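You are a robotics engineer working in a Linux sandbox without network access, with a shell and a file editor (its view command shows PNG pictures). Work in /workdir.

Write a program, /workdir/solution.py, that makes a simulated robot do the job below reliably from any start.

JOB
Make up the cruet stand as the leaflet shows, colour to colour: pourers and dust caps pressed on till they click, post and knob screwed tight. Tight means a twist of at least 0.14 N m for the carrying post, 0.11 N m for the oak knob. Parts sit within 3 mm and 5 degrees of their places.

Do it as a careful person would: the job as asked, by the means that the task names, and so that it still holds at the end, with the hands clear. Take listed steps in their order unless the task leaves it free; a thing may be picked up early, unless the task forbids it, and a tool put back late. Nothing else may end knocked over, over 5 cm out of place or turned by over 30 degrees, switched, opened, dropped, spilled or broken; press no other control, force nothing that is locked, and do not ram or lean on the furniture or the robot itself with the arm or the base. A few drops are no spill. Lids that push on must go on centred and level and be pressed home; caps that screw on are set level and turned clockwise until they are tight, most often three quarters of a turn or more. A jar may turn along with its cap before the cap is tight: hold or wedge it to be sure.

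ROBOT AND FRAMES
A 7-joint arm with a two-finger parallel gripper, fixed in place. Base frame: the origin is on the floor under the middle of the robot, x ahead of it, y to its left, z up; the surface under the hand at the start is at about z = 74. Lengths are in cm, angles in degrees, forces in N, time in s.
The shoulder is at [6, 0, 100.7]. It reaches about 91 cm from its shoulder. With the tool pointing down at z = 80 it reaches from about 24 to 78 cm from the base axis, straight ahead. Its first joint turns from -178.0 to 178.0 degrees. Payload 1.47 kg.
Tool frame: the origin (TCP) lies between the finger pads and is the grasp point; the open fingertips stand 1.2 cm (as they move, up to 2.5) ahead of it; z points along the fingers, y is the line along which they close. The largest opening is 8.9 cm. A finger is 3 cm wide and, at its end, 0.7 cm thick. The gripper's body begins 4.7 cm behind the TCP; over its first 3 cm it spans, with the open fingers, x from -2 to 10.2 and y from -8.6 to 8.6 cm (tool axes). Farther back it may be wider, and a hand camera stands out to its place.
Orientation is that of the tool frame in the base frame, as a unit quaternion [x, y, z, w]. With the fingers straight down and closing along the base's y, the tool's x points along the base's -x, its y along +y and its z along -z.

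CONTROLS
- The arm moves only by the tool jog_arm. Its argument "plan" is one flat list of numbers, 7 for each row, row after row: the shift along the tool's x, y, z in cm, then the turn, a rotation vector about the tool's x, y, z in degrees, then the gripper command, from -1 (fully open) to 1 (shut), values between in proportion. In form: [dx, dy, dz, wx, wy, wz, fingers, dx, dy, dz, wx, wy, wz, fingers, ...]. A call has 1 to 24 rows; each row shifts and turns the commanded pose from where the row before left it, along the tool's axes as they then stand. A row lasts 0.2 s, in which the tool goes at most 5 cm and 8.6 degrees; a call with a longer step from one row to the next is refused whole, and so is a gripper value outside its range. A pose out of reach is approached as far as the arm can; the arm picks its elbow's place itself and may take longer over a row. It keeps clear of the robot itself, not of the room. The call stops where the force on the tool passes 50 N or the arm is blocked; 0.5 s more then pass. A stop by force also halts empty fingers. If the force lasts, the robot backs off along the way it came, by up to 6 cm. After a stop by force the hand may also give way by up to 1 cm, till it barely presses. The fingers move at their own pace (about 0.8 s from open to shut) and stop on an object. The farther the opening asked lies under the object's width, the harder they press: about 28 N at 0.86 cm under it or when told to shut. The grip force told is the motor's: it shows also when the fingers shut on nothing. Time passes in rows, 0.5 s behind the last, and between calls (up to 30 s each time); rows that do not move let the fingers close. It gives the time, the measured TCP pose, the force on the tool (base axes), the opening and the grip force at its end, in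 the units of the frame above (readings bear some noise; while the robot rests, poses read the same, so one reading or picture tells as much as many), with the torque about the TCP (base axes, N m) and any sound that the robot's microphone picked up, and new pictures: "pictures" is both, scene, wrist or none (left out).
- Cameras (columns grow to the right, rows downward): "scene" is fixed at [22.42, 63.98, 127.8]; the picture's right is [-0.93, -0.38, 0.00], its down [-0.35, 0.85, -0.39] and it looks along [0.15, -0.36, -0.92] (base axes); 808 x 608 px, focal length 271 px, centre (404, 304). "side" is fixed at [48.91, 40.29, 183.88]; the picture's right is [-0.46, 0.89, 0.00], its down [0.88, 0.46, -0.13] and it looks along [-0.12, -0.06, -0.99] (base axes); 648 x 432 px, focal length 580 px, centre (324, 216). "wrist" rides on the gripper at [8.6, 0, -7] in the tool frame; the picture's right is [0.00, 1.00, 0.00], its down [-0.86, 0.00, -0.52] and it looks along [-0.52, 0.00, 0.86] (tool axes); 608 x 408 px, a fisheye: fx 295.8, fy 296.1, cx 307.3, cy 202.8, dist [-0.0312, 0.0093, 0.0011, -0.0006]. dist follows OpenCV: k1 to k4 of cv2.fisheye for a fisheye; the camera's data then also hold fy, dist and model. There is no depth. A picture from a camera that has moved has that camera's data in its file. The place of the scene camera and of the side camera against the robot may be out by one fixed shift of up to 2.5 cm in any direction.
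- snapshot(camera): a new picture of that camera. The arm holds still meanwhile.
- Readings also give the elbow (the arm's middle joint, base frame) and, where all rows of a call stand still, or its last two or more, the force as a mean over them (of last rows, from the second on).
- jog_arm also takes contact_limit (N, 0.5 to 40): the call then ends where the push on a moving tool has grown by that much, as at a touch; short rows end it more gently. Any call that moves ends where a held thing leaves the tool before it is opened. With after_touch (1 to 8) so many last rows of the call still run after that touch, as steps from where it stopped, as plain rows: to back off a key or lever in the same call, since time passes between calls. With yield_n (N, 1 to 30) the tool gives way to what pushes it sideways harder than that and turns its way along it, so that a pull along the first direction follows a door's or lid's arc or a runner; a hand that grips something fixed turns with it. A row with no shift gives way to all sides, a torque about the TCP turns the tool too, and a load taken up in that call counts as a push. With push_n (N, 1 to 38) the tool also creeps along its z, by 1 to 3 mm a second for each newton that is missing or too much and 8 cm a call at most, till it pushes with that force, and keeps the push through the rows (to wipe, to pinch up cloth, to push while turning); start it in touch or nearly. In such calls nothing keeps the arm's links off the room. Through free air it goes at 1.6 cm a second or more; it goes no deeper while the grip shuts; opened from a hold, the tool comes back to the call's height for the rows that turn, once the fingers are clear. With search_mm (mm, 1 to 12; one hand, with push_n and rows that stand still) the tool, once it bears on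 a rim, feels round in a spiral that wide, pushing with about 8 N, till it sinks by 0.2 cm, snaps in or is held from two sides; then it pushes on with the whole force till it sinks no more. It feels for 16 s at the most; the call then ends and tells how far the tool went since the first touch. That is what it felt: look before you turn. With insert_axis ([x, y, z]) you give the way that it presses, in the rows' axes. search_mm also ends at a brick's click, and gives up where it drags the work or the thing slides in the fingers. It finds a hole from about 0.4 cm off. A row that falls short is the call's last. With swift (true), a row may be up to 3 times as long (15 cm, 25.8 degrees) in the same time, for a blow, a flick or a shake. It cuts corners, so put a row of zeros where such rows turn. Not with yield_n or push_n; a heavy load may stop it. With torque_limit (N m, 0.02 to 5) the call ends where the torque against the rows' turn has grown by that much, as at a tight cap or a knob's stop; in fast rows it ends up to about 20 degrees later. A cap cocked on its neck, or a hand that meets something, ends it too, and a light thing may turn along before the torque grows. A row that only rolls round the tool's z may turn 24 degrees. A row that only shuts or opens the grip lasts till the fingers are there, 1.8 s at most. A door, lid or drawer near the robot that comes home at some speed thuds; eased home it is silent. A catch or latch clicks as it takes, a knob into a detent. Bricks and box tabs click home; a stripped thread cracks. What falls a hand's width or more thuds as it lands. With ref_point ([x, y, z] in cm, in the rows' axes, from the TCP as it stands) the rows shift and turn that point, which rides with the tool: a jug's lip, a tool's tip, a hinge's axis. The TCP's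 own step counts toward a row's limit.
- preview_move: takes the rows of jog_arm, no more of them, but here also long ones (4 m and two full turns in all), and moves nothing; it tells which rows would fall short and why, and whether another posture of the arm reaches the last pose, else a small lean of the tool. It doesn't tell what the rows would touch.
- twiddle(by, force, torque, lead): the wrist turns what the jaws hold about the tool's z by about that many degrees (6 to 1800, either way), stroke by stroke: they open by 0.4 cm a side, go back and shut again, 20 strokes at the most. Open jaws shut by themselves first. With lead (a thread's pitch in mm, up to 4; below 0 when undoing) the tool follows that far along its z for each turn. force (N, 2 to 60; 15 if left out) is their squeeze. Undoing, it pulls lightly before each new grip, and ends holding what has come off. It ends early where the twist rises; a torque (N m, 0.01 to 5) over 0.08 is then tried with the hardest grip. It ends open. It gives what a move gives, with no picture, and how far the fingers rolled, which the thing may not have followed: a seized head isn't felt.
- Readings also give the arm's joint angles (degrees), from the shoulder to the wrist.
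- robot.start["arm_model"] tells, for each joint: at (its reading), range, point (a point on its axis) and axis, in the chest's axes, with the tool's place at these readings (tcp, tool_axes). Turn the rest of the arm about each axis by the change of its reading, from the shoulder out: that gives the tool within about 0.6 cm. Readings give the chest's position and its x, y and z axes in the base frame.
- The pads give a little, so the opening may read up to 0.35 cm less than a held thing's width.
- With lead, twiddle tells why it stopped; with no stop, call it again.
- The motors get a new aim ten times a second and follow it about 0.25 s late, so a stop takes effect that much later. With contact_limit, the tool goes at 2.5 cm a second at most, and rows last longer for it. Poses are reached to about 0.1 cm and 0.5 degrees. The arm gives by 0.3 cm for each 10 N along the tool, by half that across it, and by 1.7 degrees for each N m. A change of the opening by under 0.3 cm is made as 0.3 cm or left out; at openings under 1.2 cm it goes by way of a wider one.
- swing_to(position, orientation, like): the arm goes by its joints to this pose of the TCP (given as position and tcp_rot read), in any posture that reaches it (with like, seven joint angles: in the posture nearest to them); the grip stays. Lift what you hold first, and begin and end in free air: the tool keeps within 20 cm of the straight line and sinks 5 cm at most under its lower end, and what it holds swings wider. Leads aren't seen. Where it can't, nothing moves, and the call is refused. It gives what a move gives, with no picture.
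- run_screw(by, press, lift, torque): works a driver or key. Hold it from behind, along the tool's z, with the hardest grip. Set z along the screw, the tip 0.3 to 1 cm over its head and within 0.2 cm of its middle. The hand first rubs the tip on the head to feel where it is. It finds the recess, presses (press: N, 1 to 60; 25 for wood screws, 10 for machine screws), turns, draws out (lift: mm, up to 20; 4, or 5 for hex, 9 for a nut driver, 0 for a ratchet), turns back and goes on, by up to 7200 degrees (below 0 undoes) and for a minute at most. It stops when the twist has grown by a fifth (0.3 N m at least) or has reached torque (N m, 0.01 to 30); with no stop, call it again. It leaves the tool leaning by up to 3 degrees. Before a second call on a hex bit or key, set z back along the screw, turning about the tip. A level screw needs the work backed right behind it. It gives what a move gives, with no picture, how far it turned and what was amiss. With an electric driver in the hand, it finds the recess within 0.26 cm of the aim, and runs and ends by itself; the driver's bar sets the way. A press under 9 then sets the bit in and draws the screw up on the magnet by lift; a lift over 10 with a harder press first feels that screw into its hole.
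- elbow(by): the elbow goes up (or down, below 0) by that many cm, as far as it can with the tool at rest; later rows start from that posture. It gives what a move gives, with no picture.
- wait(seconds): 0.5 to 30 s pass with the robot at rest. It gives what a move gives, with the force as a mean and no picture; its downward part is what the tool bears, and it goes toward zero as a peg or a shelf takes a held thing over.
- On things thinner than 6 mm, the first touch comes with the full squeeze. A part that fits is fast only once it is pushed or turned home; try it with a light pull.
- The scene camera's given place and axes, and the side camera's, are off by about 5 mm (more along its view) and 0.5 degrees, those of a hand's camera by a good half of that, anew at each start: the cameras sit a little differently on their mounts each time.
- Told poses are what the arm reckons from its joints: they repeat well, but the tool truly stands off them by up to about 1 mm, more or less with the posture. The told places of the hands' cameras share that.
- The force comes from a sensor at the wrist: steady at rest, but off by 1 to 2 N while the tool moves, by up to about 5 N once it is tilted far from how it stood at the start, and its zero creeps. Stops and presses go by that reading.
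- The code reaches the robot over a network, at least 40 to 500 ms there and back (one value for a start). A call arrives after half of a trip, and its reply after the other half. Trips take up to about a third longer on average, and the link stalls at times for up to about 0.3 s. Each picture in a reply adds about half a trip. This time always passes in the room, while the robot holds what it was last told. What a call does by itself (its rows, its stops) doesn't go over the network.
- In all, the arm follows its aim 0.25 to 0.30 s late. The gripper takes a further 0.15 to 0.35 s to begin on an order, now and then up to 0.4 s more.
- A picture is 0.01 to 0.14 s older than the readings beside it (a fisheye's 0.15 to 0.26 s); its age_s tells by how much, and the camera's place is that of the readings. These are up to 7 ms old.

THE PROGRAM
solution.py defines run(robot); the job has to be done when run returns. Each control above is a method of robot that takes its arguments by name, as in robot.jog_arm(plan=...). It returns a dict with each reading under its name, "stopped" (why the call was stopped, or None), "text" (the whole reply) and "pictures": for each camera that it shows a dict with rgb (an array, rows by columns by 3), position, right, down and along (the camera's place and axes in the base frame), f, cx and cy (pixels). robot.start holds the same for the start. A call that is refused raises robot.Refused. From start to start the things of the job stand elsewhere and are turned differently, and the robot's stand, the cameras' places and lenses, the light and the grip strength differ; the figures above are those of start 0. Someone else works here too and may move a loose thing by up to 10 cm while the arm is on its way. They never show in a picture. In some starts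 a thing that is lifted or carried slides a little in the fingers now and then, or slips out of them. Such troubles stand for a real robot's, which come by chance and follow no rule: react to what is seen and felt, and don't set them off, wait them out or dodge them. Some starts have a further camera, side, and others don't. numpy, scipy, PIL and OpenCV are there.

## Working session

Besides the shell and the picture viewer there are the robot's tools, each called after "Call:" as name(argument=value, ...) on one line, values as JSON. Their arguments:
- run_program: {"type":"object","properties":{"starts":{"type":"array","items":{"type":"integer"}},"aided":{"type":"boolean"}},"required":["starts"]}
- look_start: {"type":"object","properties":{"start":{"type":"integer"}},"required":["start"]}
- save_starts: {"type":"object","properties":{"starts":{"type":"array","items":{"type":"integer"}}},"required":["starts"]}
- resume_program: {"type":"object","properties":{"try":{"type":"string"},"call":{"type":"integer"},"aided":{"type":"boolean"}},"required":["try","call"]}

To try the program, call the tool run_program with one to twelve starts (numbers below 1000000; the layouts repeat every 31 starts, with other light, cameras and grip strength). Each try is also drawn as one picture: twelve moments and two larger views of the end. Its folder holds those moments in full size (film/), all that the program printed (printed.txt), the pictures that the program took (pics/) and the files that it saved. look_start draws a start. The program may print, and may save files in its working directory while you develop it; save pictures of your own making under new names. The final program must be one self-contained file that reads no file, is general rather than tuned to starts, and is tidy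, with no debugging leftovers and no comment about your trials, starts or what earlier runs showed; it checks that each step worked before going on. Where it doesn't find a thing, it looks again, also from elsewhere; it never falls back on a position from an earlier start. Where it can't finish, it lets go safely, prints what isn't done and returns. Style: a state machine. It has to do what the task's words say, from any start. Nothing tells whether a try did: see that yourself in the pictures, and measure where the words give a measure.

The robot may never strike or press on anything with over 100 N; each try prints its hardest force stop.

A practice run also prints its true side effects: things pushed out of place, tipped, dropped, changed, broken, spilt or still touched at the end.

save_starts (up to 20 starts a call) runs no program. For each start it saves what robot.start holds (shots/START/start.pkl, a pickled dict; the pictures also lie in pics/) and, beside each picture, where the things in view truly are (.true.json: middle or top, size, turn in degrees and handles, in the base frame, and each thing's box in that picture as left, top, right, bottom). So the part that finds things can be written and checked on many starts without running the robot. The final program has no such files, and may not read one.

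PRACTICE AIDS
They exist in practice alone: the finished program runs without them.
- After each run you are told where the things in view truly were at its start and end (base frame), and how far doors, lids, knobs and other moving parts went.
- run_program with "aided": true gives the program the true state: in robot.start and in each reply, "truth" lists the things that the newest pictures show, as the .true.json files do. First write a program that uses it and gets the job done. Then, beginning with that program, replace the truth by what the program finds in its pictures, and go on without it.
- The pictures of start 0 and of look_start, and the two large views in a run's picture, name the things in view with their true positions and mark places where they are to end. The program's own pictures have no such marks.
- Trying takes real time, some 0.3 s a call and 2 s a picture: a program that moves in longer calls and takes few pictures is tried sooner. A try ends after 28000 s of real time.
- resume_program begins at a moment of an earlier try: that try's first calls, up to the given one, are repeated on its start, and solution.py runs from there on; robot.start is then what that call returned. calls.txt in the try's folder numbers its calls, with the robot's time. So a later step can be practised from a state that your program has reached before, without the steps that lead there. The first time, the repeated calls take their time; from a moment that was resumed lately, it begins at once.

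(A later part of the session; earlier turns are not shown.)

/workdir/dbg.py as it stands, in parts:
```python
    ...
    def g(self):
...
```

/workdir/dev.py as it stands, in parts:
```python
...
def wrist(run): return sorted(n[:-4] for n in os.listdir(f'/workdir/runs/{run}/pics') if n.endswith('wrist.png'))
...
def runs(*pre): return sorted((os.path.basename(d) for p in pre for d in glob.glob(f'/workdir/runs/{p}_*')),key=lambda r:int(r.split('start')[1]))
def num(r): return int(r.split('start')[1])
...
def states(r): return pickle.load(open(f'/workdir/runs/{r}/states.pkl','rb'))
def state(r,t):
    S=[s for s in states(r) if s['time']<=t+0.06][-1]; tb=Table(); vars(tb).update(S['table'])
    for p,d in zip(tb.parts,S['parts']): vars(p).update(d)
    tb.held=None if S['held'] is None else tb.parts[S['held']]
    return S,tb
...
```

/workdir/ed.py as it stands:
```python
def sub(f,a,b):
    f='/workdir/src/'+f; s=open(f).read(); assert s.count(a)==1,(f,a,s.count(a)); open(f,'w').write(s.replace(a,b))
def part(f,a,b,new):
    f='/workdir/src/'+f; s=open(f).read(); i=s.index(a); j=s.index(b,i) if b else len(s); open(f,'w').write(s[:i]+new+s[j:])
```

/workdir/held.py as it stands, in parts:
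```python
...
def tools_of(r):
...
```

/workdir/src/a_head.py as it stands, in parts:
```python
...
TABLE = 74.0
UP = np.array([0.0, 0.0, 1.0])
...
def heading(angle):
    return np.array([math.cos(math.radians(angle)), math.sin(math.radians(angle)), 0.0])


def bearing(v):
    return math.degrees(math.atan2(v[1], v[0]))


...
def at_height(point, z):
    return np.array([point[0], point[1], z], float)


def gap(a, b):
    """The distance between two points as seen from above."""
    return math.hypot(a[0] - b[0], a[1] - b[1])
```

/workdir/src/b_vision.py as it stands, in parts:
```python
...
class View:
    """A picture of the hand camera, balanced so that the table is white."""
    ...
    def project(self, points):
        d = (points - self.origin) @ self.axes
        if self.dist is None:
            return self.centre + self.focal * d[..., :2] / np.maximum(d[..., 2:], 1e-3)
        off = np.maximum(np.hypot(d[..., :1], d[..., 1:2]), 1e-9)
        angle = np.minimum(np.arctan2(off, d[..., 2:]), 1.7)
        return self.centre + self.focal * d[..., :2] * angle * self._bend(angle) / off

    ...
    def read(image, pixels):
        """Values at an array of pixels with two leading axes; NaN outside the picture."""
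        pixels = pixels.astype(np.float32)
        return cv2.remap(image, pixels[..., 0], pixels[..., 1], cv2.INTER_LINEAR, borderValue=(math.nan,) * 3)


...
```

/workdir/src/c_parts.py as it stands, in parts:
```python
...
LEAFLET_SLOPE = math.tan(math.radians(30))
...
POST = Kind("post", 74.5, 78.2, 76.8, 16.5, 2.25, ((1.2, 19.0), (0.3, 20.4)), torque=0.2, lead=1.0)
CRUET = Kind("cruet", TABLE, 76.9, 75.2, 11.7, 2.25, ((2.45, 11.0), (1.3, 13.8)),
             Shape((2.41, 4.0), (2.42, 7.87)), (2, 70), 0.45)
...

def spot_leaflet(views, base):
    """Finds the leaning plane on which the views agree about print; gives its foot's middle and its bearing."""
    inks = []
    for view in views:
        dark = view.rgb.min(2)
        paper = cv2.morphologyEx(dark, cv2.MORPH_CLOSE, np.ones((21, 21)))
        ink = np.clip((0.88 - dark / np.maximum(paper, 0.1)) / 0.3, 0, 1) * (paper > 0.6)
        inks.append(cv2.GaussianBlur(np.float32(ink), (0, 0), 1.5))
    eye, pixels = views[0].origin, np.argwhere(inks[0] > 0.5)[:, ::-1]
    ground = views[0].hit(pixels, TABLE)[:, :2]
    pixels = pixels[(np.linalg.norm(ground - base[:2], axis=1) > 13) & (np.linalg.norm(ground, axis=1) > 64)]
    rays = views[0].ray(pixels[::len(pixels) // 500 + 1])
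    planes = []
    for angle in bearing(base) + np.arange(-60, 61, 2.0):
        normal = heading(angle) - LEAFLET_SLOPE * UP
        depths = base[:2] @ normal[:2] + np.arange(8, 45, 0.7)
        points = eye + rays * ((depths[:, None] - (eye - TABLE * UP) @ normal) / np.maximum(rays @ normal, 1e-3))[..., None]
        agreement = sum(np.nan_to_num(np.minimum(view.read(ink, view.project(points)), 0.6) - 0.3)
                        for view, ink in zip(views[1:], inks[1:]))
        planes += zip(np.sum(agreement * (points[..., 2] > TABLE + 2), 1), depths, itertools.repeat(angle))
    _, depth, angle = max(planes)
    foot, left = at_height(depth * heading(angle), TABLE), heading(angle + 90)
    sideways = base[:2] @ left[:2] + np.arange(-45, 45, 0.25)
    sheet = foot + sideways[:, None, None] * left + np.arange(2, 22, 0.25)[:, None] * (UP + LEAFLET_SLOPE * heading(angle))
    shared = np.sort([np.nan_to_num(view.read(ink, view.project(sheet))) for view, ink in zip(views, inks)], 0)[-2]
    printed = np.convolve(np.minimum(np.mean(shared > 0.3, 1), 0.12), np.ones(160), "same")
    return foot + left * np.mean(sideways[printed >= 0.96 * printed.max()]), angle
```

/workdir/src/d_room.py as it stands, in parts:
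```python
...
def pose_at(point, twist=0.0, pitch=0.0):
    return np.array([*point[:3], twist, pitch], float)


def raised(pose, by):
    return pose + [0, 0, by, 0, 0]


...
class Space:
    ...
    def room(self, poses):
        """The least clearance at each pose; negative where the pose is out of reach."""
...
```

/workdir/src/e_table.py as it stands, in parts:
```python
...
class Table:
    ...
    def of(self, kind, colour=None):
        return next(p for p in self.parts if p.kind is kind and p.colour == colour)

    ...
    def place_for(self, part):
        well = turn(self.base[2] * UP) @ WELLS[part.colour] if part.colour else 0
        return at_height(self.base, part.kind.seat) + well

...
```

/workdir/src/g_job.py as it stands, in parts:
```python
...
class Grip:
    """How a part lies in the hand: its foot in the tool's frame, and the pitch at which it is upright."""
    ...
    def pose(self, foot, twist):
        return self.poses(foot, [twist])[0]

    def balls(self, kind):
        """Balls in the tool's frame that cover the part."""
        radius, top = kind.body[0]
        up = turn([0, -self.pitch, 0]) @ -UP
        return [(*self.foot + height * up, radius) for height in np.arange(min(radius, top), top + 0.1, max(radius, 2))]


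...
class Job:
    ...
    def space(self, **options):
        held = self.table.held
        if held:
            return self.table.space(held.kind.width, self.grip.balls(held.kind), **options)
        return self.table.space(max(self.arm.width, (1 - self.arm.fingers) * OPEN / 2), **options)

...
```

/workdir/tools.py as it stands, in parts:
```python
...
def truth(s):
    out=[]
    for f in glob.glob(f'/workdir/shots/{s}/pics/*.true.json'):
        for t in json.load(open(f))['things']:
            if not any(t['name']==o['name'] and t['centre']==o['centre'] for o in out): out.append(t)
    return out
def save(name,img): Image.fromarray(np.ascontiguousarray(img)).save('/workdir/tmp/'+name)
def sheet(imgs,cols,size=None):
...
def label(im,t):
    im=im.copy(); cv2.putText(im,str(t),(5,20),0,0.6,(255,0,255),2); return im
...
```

View /workdir/tmp/a.png

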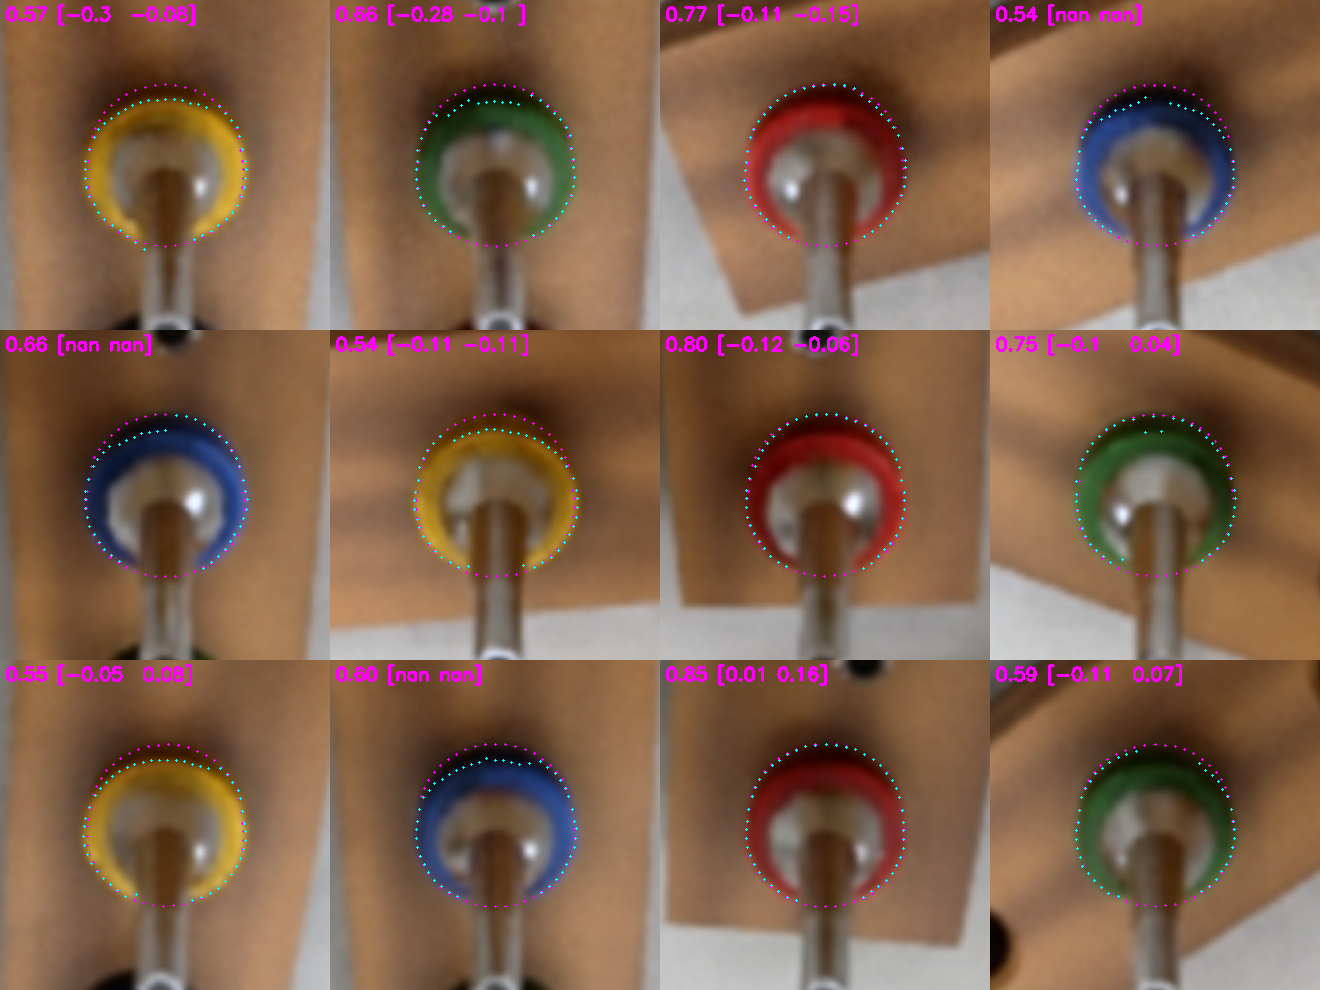

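```bash
cd /workdir && cat > t1.py <<'EOF'
from held import *
ims=[]
for r,t,pt,col in (('019_start10',295.7,[30.19,73.2,93.92],'green'),('019_start12',276,None,'yellow')):
    S,tb=state(r,t); p=tb.of(CRUET,col); print(p.foot)
    T=tools_of(r)
    N=[n for n in T if gap(T[n][0],p.foot)<9 and T[n][0][2]<98]
    for n in N[:1]:
        v=View(pic(r,n),S['arm']['fix']); print(n,gap(v.origin,p.foot))
        ims.append(pic(r,n)['rgb'])
r='019_start17'; S,tb=state(r,65.5); g=Grip(**S['grip']); print(S['grip'],[(str(p),p.foot[:2].round(0)) for p in tb.parts if gap(p.foot,[43.6,63.9])<16], tb.leaflet, tb.sides)
sp=tb.space(POST.width,g.balls(POST))
st=pose_at([43.39, 63.34, 97.18],-10,g.pitch)
print(sp.room(np.array([raised(st,z) for z in range(0,20,2)])).round(2))
goal=g.pose(at_height(tb.place_for(tb.parts[0]),80.2),-10); print(goal,sp.room(np.array([raised(goal,z) for z in range(0,20,2)])).round(2))
ims.append(pic(r,wrist(r)[-1])['rgb']); ims.append(pic(r,wrist(r)[3])['rgb'])
save('a.png',sheet(ims,2,(608,408)))
EOF
python t1.py
```

```text
[31.03090434 75.96081786 74.        ]
092_wrist 1.8379352122957424
[57.20977548 65.98121527 74.        ]
082_wrist 1.033982174766737
{'foot': array([-12.01321785,  -0.        ,  15.29763885]), 'pitch': np.float64(40.06282525195468)} [('post', array([44., 64.])), ('pourer (blue)', array([34., 63.])), ('pourer (yellow)', array([38., 64.])), ('pourer (green)', array([29., 63.])), ('cap (blue)', array([56., 62.])), ('cap (green)', array([34., 53.]))] (array([22.7885836 , 62.51411827, 74.        ]), np.float64(70.14540560559573)) (np.float64(-44.2688567259147), np.float64(61.85215063209044))
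[-1.2  -1.2  -1.2  -1.2  -1.2  -1.03 -0.03  0.97  1.97  2.97]
[  5.8033504   55.03862795  99.63991581 -10.          40.06282525] [ 3.3  5.3  7.3  9.3 11.3 13.3 15.3 17.3 19.3 21.3]
```

View /workdir/tmp/a.png

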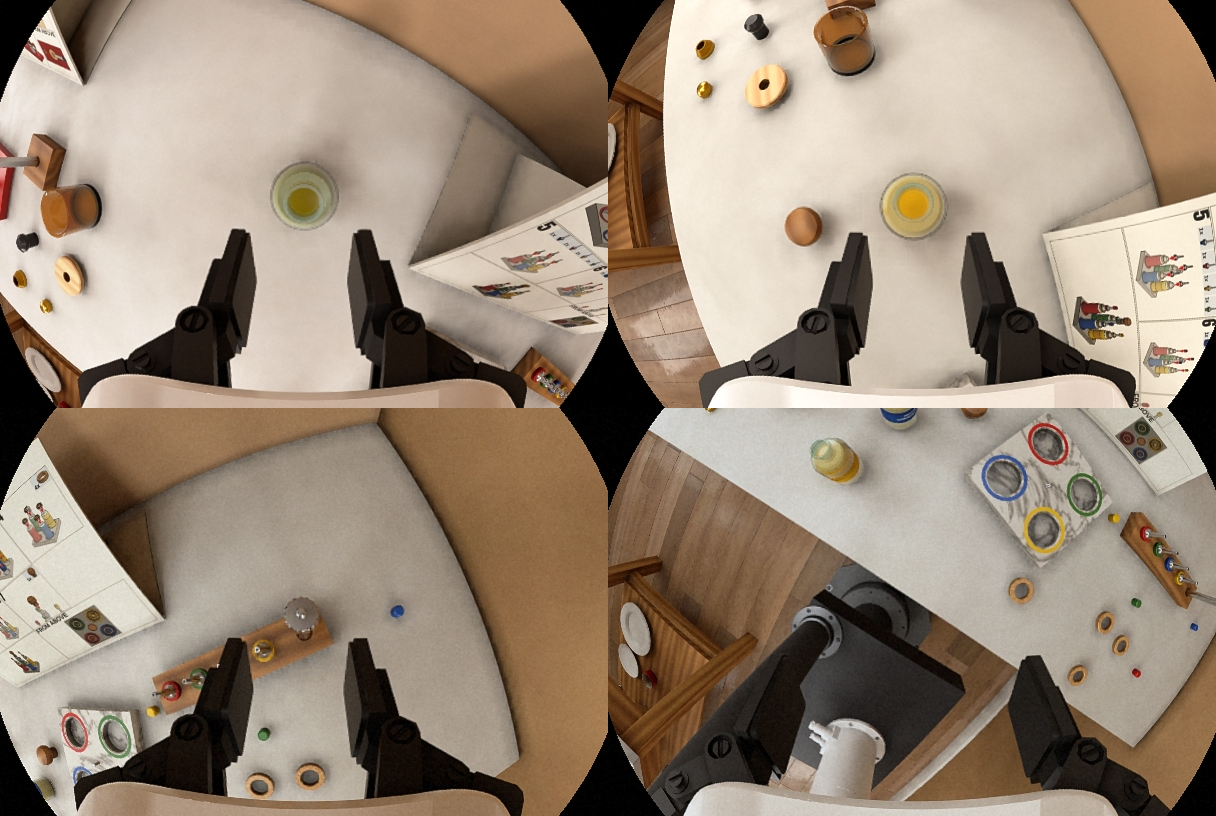

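```bash
cd /workdir && cat leaf.py | head -40; python - <<'EOF'
from held import *
for t in truth(17): print(t['name'],t['centre'],t.get('size'),t.get('yaw'))
EOF
cat > t2.py <<'EOF'
from held import *
ims=[]
for r in runs('013','014','019'):
    S,tb=state(r,states(r)[0]['time']); foot,ang=tb.leaflet
    N=[n for n in wrist(r) if n[:3]!='000']
    v=View(pic(r,N[0]),S['arm']['fix']); im=pic(r,N[0])['rgb'].copy()
    up=UP+LEAFLET_SLOPE*heading(ang); left=heading(ang+90)
    P=np.array([foot+a*left+h*up for a,h in [(a,0) for a in np.arange(-21,21,1)]+[(s*21,h) for s in(1,-1) for h in np.arange(0,25,1)]])
    for q in v.project(P): cv2.circle(im,tuple(np.int32(q)),2,(255,0,255),-1)
    ims.append(label(im[:300],f'{num(r)} {ang:.0f}'))
save('a.png',sheet(ims,4,(400,200)))
EOF
python t2.py
```

```text
from dev import *
import time
def ink(view):
    dark=view.rgb.min(2)
    paper=cv2.morphologyEx(dark,cv2.MORPH_CLOSE,np.ones((21,21)))
    return np.where(paper>0.6,np.clip((1-dark/np.maximum(paper,.1)-0.12)/0.3,0,1),0).astype(np.float32)
def sweep(V,base,leans=(25,),fine=None):
    I=[ink(v) for v in V]; B=[cv2.GaussianBlur(i,(0,0),1.5) for i in I]
    v=V[0]; px=np.argwhere(B[0]>0.5)[:,::-1]
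    px=px[np.linalg.norm(v.hit(px,TABLE)[:,:2]-base[:2],axis=1)>13]; px=px[np.linalg.norm(v.hit(px,TABLE)[:,:2]-SHOULDER[:2],axis=1)>62]
    px=px[::len(px)//500+1]; rays=v.ray(px)
    best=(0,)
    for lean in leans:
      for ang in (azimuth(base)+np.arange(-60,61,2.5) if fine is None else fine[0]+np.arange(-3,3.1,1)):
        n=heading(ang)-UP*math.tan(math.radians(lean))
        d=np.arange(9,45,0.8)+base[:2]@n[:2] if fine is None else fine[1]+np.arange(-3,3,.25)
        t=(d[:,None]-(v.origin-TABLE*UP)@n)/np.maximum(rays@n,1e-3)
        P=v.origin+t[...,None]*rays; ok=(P[...,2]>TABLE+2)&(t>0)
        agree=np.array([np.nan_to_num(np.minimum(w.read(b,w.project(P)),0.6)-0.3) for w,b in zip(V[1:],B[1:])])*ok
        s=agree.sum((0,2)); k=s.argmax()
        if s[k]>best[0]: best=(s[k],ang,d[k],lean,P[k],agree[:,k].sum(0))
    return best
if __name__=='__main__':
  ims=[]
  for r in runs('008','009'):
    V=views(r)[:3]; b=tbase(tr(r)); t=time.time()
    s,ang,d,lean,P,ag=sweep(V,b); t=time.time()-t
    f=sweep(V,b,range(12,36,2),(ang,d))
    left=heading(ang+90); u=P[ag>0.2]@left
    print(r,round(s),round(ang),round(d,1),'fine',round(f[0]),np.round(f[1:4],1),np.percentile(u,[0,3,50,97,100]).round(),round(t,2))
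    c=at_height(b,74)+heading(ang)*5
    g=np.mgrid[45:-35:-0.25,70:-70:-0.25]; G=c+g[0][...,None]*heading(ang)+g[1][...,None]*left
    im=np.nanmax([np.nan_to_num(v.read(v.rgb,v.project(G))) for v in V[1:]],0); im=(np.nan_to_num(V[0].read(V[0].rgb,V[0].project(G)))+im)/2
    im=np.clip(im*190,0,255).astype(np.uint8)
    def pp(P): return (int((70-(P-c)@left)*4),int((45-(P-c)@heading(ang))*4))
    for p in P[ag>0.2]: cv2.circle(im,pp(heading(ang)*d+left*(p@left)),2,(255,0,255),-1)
    ims.append(label(im,r))
  save('a.png',sheet(ims,3,(470,270)))
marble cruet base [5.7, 55.7, 76.1] [17.4, 17.4, 4.2] -104.0
olive oil cruet [-30.1, 61.0, 80.9] [4.8, 4.8, 13.8] 118.0
cork drip collar [12.5, 40.7, 74.5] [4.0, 4.0, 1.1] -124.0
sunflower oil cruet [-19.2, 40.9, 80.9] [4.8, 4.8, 13.8] 7.0
cork drip collar [30.1, 46.2, 74.5] [4.0, 4.0, 1.1] -172.0
wine vinegar cruet [-34.9, 47.9, 80.9] [4.8, 4.8, 13.8] -139.0
cork drip collar [37.2, 45.3, 74.5] [4.0, 4.0, 1.1] 40.0
rice vinegar cruet [-17.5, 52.0, 80.9] [4.8, 4.8, 13.8] -103.0
cork drip collar [32.6, 35.5, 74.5] [4.0, 4.0, 1.1] 120.0
carrying post [43.6, 63.8, 84.7] [2.4, 2.4, 20.4] -87.0
green pourer [29.4, 63.0, 79.0] [2.6, 2.6, 7.2] 3.0
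green dust cap [33.9, 53.4, 74.9] [1.5, 1.5, 1.8] 7.0
yellow pourer [38.4, 63.5, 79.0] [2.6, 2.6, 7.2] 3.0
yellow dust cap [19.2, 61.0, 74.9] [1.5, 1.5, 1.8] 155.0
red pourer [24.9, 62.8, 79.0] [2.6, 2.6, 7.2] 3.0
red dust cap [46.5, 43.8, 74.9] [1.5, 1.5, 1.8] -67.0
```

View /workdir/tmp/a.png

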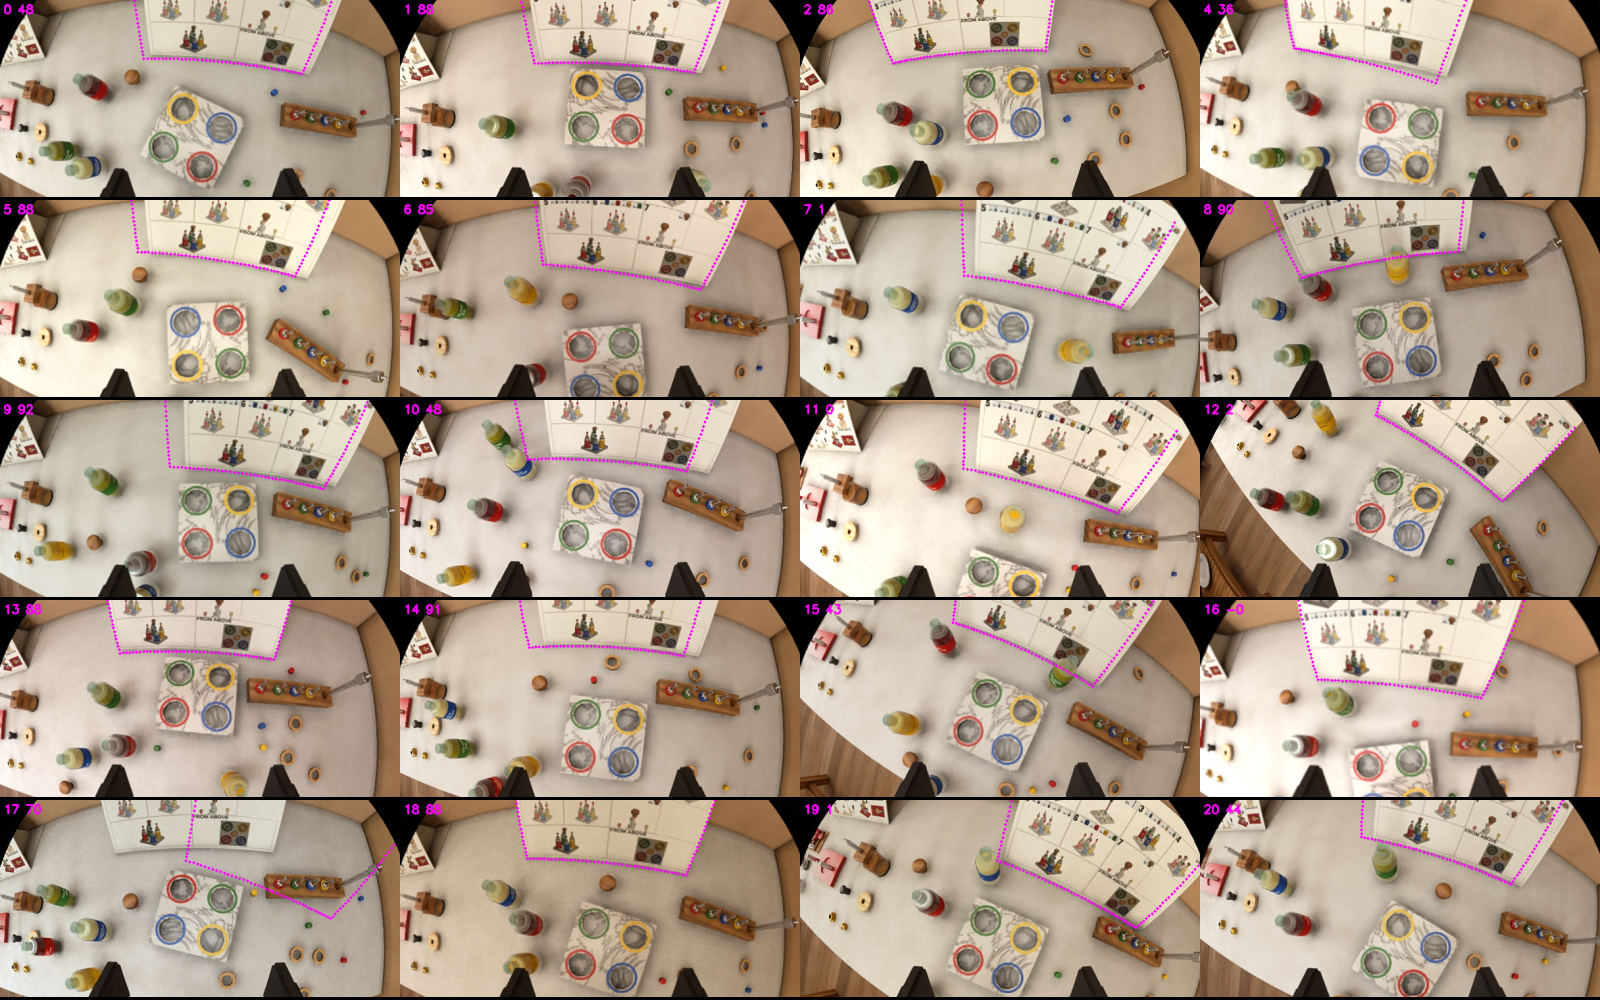

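```bash
cd /workdir && cat > t2.py <<'EOF'
from held import *
def inks_of(views):
    inks=[]
    for view in views:
        dark = view.rgb.min(2)
        paper = cv2.morphologyEx(dark, cv2.MORPH_CLOSE, np.ones((21, 21)))
        ink = np.clip((0.88 - dark / np.maximum(paper, 0.1)) / 0.3, 0, 1) * (paper > 0.6)
        inks.append(cv2.GaussianBlur(np.float32(ink), (0, 0), 1.5))
    return inks
def survey_views(r):
    S,tb=state(r,states(r)[0]['time'])
    N=[n for n in wrist(r) if n[:3]!='000']
    return [View(pic(r,N[i]),S['arm']['fix']) for i in (0,1,5,2,3,4)],tb
if __name__=='__main__':
  ims=[]
  for r in ('019_start17','019_start14'):
    V,tb=survey_views(r)
    ims+= [np.clip(v.rgb*200,0,255).astype(np.uint8) for v in V[:3]]+[np.dstack([np.uint8(i*255)]*3) for i in inks_of(V[:3])]
  save('a.png',sheet(ims,3,(500,335)))
EOF
python t2.py
```

```text
(no output)
```

View /workdir/tmp/a.png

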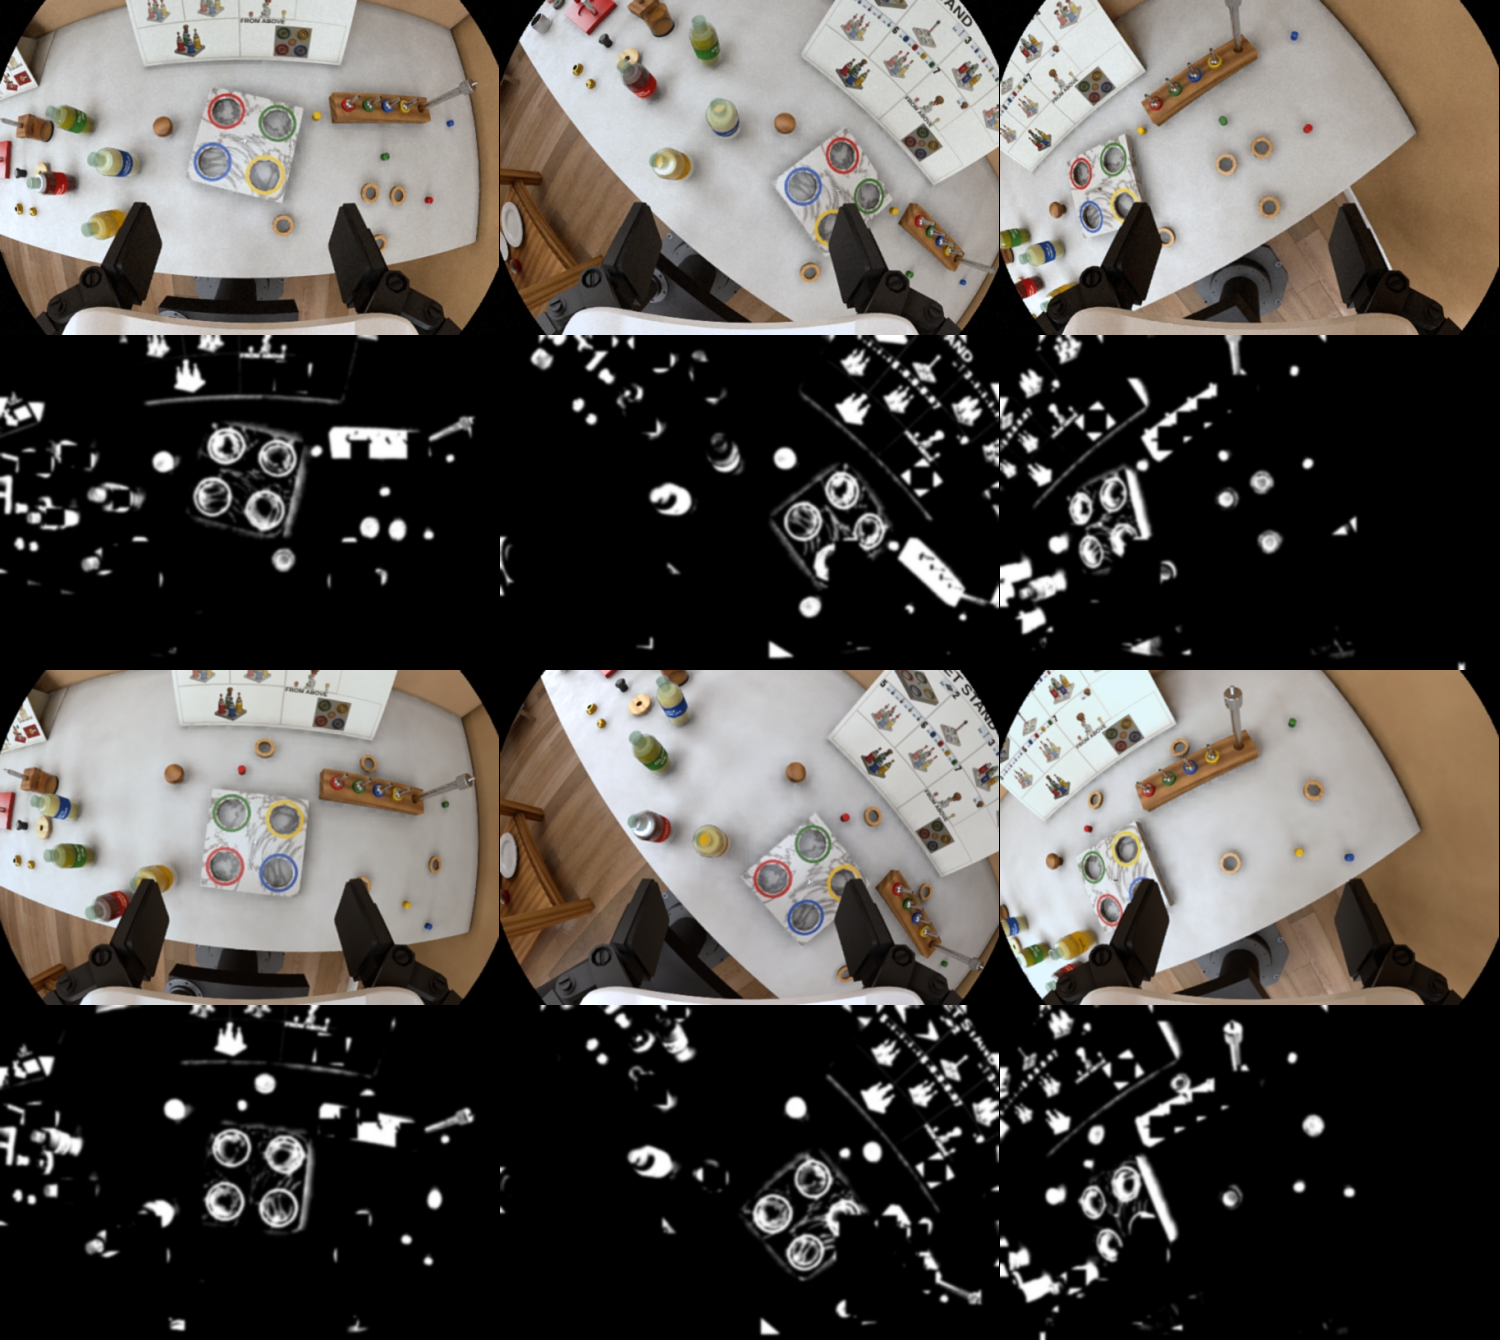

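```bash
cd /workdir && cat > t3.py <<'EOF'
from t2 import *
ims=[]
for r in ('019_start16','019_start12','019_start18','019_start19'):
    V,tb=survey_views(r); foot,ang=tb.leaflet
    up=UP+LEAFLET_SLOPE*heading(ang); left=heading(ang+90)
    a,h=np.meshgrid(np.arange(28,-28,-0.08),np.arange(30,-3,-0.08))
    P=foot+a[...,None]*left+h[...,None]*up
    im=np.nanmedian([v.read(v.rgb,v.project(P)) for v in V[:3]],0)
    im=np.clip(np.nan_to_num(im)*200,0,255).astype(np.uint8)
    for x in range(-25,26,5):
        cv2.putText(im,str(x),(int((28-x)/0.08)-8,405),0,0.4,(0,0,255),1); im[::6,int((28-x)/0.08)]=(255,0,255)
    for z in range(0,30,5):
        cv2.putText(im,str(z),(2,int((30-z)/0.08)),0,0.4,(0,0,255),1); im[int((30-z)/0.08),::6]=(255,0,255)
    ims.append(im)
save('a.png',sheet(ims,2))
EOF
python t3.py 2>/dev/null
```

```text
(no output)
```

View /workdir/tmp/a.png

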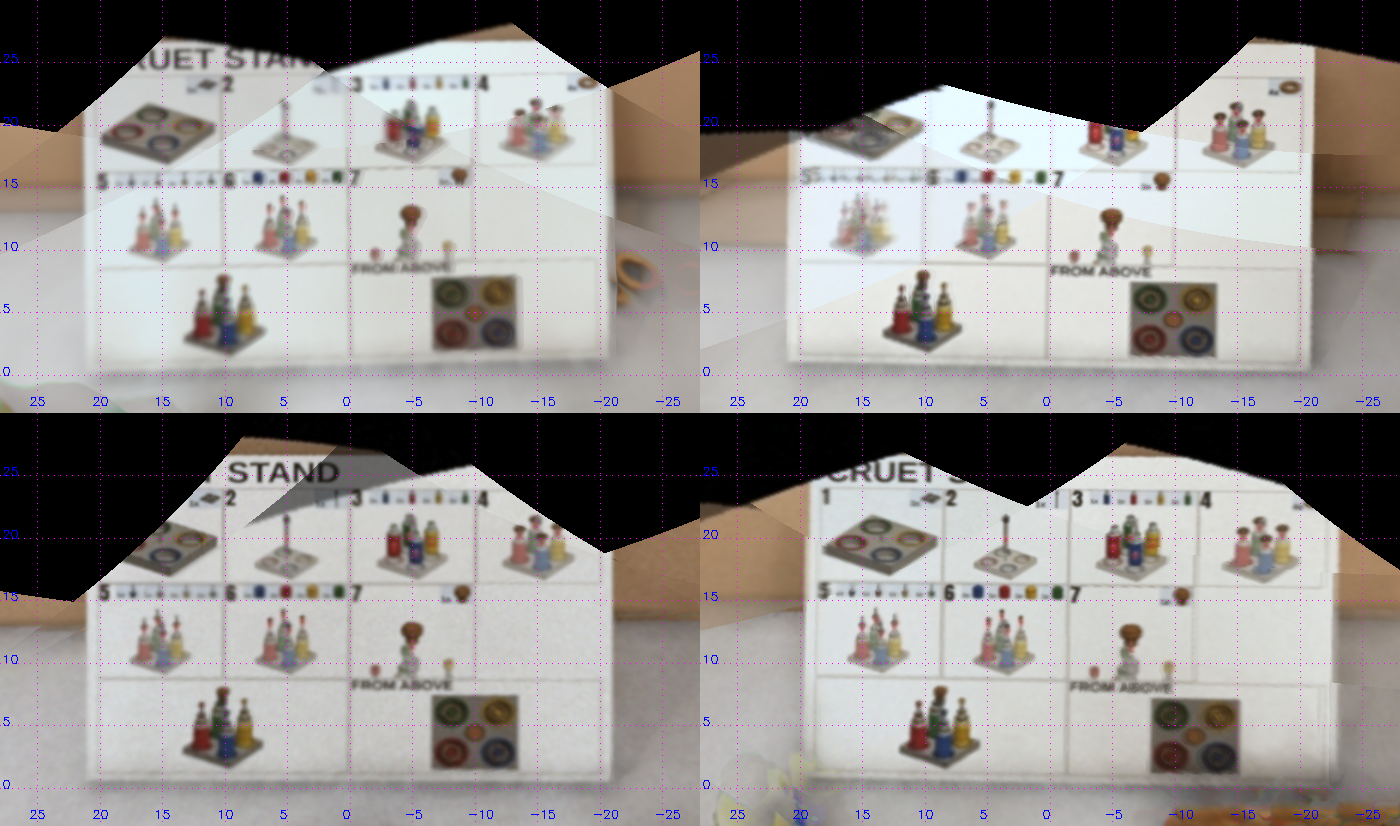

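```bash
cd /workdir && python - <<'EOF'
from ed import *
part('c_parts.py','def spot_leaflet(',None,'''def spot_leaflet(views, base):
    """Finds the leaning leaflet by the layout of its print; gives its foot's middle and its bearing."""
    def patches(*boxes):
        return np.array([(aside + a * wide, height + b * high) for aside, height, wide, high in boxes
                         for a in (-1, 0, 1) for b in (-1, 0, 1)])

    printed = patches((-10, 4.5, 2.7, 2.4), (-10, 4.5, 1.5, 1.5), (10, 4, 1.7, 0.9), (15.3, 19.3, 2.5, 0.8), (-5, 19.3, 1.7, 1))
    blank = patches(*[(aside, 4.4, 2.6, 2.3) for aside in (-16.8, -3.3, 3.4, 16.8)], (-15, 12, 3, 2))
    aside, height = np.vstack([printed, blank]).T
    weights = np.concatenate([np.full(len(printed), 1.0), np.full(len(blank), -1.0)])
    inks = [cv2.GaussianBlur(np.clip((0.65 - view.rgb.min(2)) / 0.25, 0, 1) - 0.5, (0, 0), 2) for view in views]
    best = np.array([bearing(base), 26.0, 0.0])
    for spans, steps in (((60, 19, 32), (4, 1.5, 1.5)), ((4, 2, 2), (1, 0.4, 0.4))):
        angles, depths, shifts = (middle + np.arange(-span, span + 0.1, step) for middle, span, step in zip(best, spans, steps))
        trials, scores = np.array(list(itertools.product(depths, shifts))), []
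        for angle in angles:
            out, left = heading(angle), heading(angle + 90)
            sheet = aside[:, None] * left + height[:, None] * (UP + LEAFLET_SLOPE * out)
            points = at_height(base, TABLE) + (trials @ [out, left])[:, None] + sheet
            scores.append(sum(np.nan_to_num(view.read(ink, view.project(points))) for view, ink in zip(views, inks)) @ weights)
        i, j = np.unravel_index(np.argmax(scores), np.shape(scores))
        best = np.array([angles[i], *trials[j]])
    spot_leaflet.score = np.max(scores)
    return at_height(base, TABLE) + best[1:] @ [heading(best[0]), heading(best[0] + 90)], best[0]
''')
EOF
cat > t3.py <<'EOF'
from t2 import *
import time
ims=[]
for r in runs('013','014','019'):
    V,tb=survey_views(r); t=time.time(); foot,ang=spot_leaflet(V[:3],tb.base); t=time.time()-t
    d=foot-tb.leaflet[0]
    print(num(r),round(ang,1),round(ang-tb.leaflet[1],1),np.round([d@heading(ang),d@heading(ang+90)],1),round(spot_leaflet.score),round(t,1),np.round([(foot-at_height(tb.base,0))@heading(ang),(foot-at_height(tb.base,0))@heading(ang+90)]),round(ang-bearing(tb.base)))
    v=V[0]; im=np.clip(v.rgb*200,0,255).astype(np.uint8)
    up=UP+LEAFLET_SLOPE*heading(ang); left=heading(ang+90)
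    P=np.array([foot+a*left+h*up for a,h in [(a,0) for a in np.arange(-21,21,1)]+[(s*21,h) for s in(1,-1) for h in np.arange(0,25,1)]])
    for q in v.project(P): cv2.circle(im,tuple(np.int32(q)),2,(255,0,255),-1)
    ims.append(label(im[:220],f'{num(r)} {ang:.0f}'))
save('a.png',sheet(ims,4,(350,127)))
EOF
python t3.py
```

```text
0 45.6 -2.1 [ 0.3 -1.7] 94 1.4 [20. -8.] -4
1 88.0 -0.1 [-0.5 -1.9] 88 1.1 [11. -4.] 4
2 86.1 -0.0 [-0.1 -0.2] 93 1.1 [14.  9.] 8
4 39.6 3.8 [ 0.4 -2.1] 89 1.1 [18. 14.] -10
5 90.0 1.9 [-0.2 -3.6] 87 1.0 [20. -4.] 2
6 87.0 2.0 [ 0.2 -1.4] 92 1.3 [23. -4.] 2
7 0.2 -1.1 [-0.4 -2.4] 91 1.3 [ 15. -15.] -13
8 91.2 0.9 [-0.2 -2.1] 86 1.2 [21. -1.] 15
9 94.0 2.0 [ 0. -4.] 99 1.3 [ 13. -13.] 6
10 47.5 -1.0 [ 0.3 -6.5] 96 1.1 [15. -7.] -1
11 0.3 -0.0 [-0. -3.] 99 1.2 [28. -8.] -14
12 0.6 -1.0 [0.4 0.4] 87 1.1 [19.  2.] -35
13 87.1 -1.0 [0.  0.4] 97 1.2 [12.  2.] 1
14 91.4 -0.0 [ 0.1 -4.4] 100 1.2 [23. -4.] 4
15 42.7 -0.1 [ 0.2 -1.3] 92 1.1 [20.  2.] -22
16 1.6 2.1 [ 0.3 -0.3] 94 0.9 [23.  0.] -6
17 89.2 19.0 [10.  18.5] 93 0.6 [17.  2.] 5
18 88.3 0.0 [-0.1 -0.1] 105 0.6 [21.  2.] 2
19 -0.7 -1.9 [-0.2 -1.2] 98 0.6 [ 20. -13.] -24
20 43.4 -1.1 [ 0.1 -3.1] 92 0.6 [26. -4.] -11
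```

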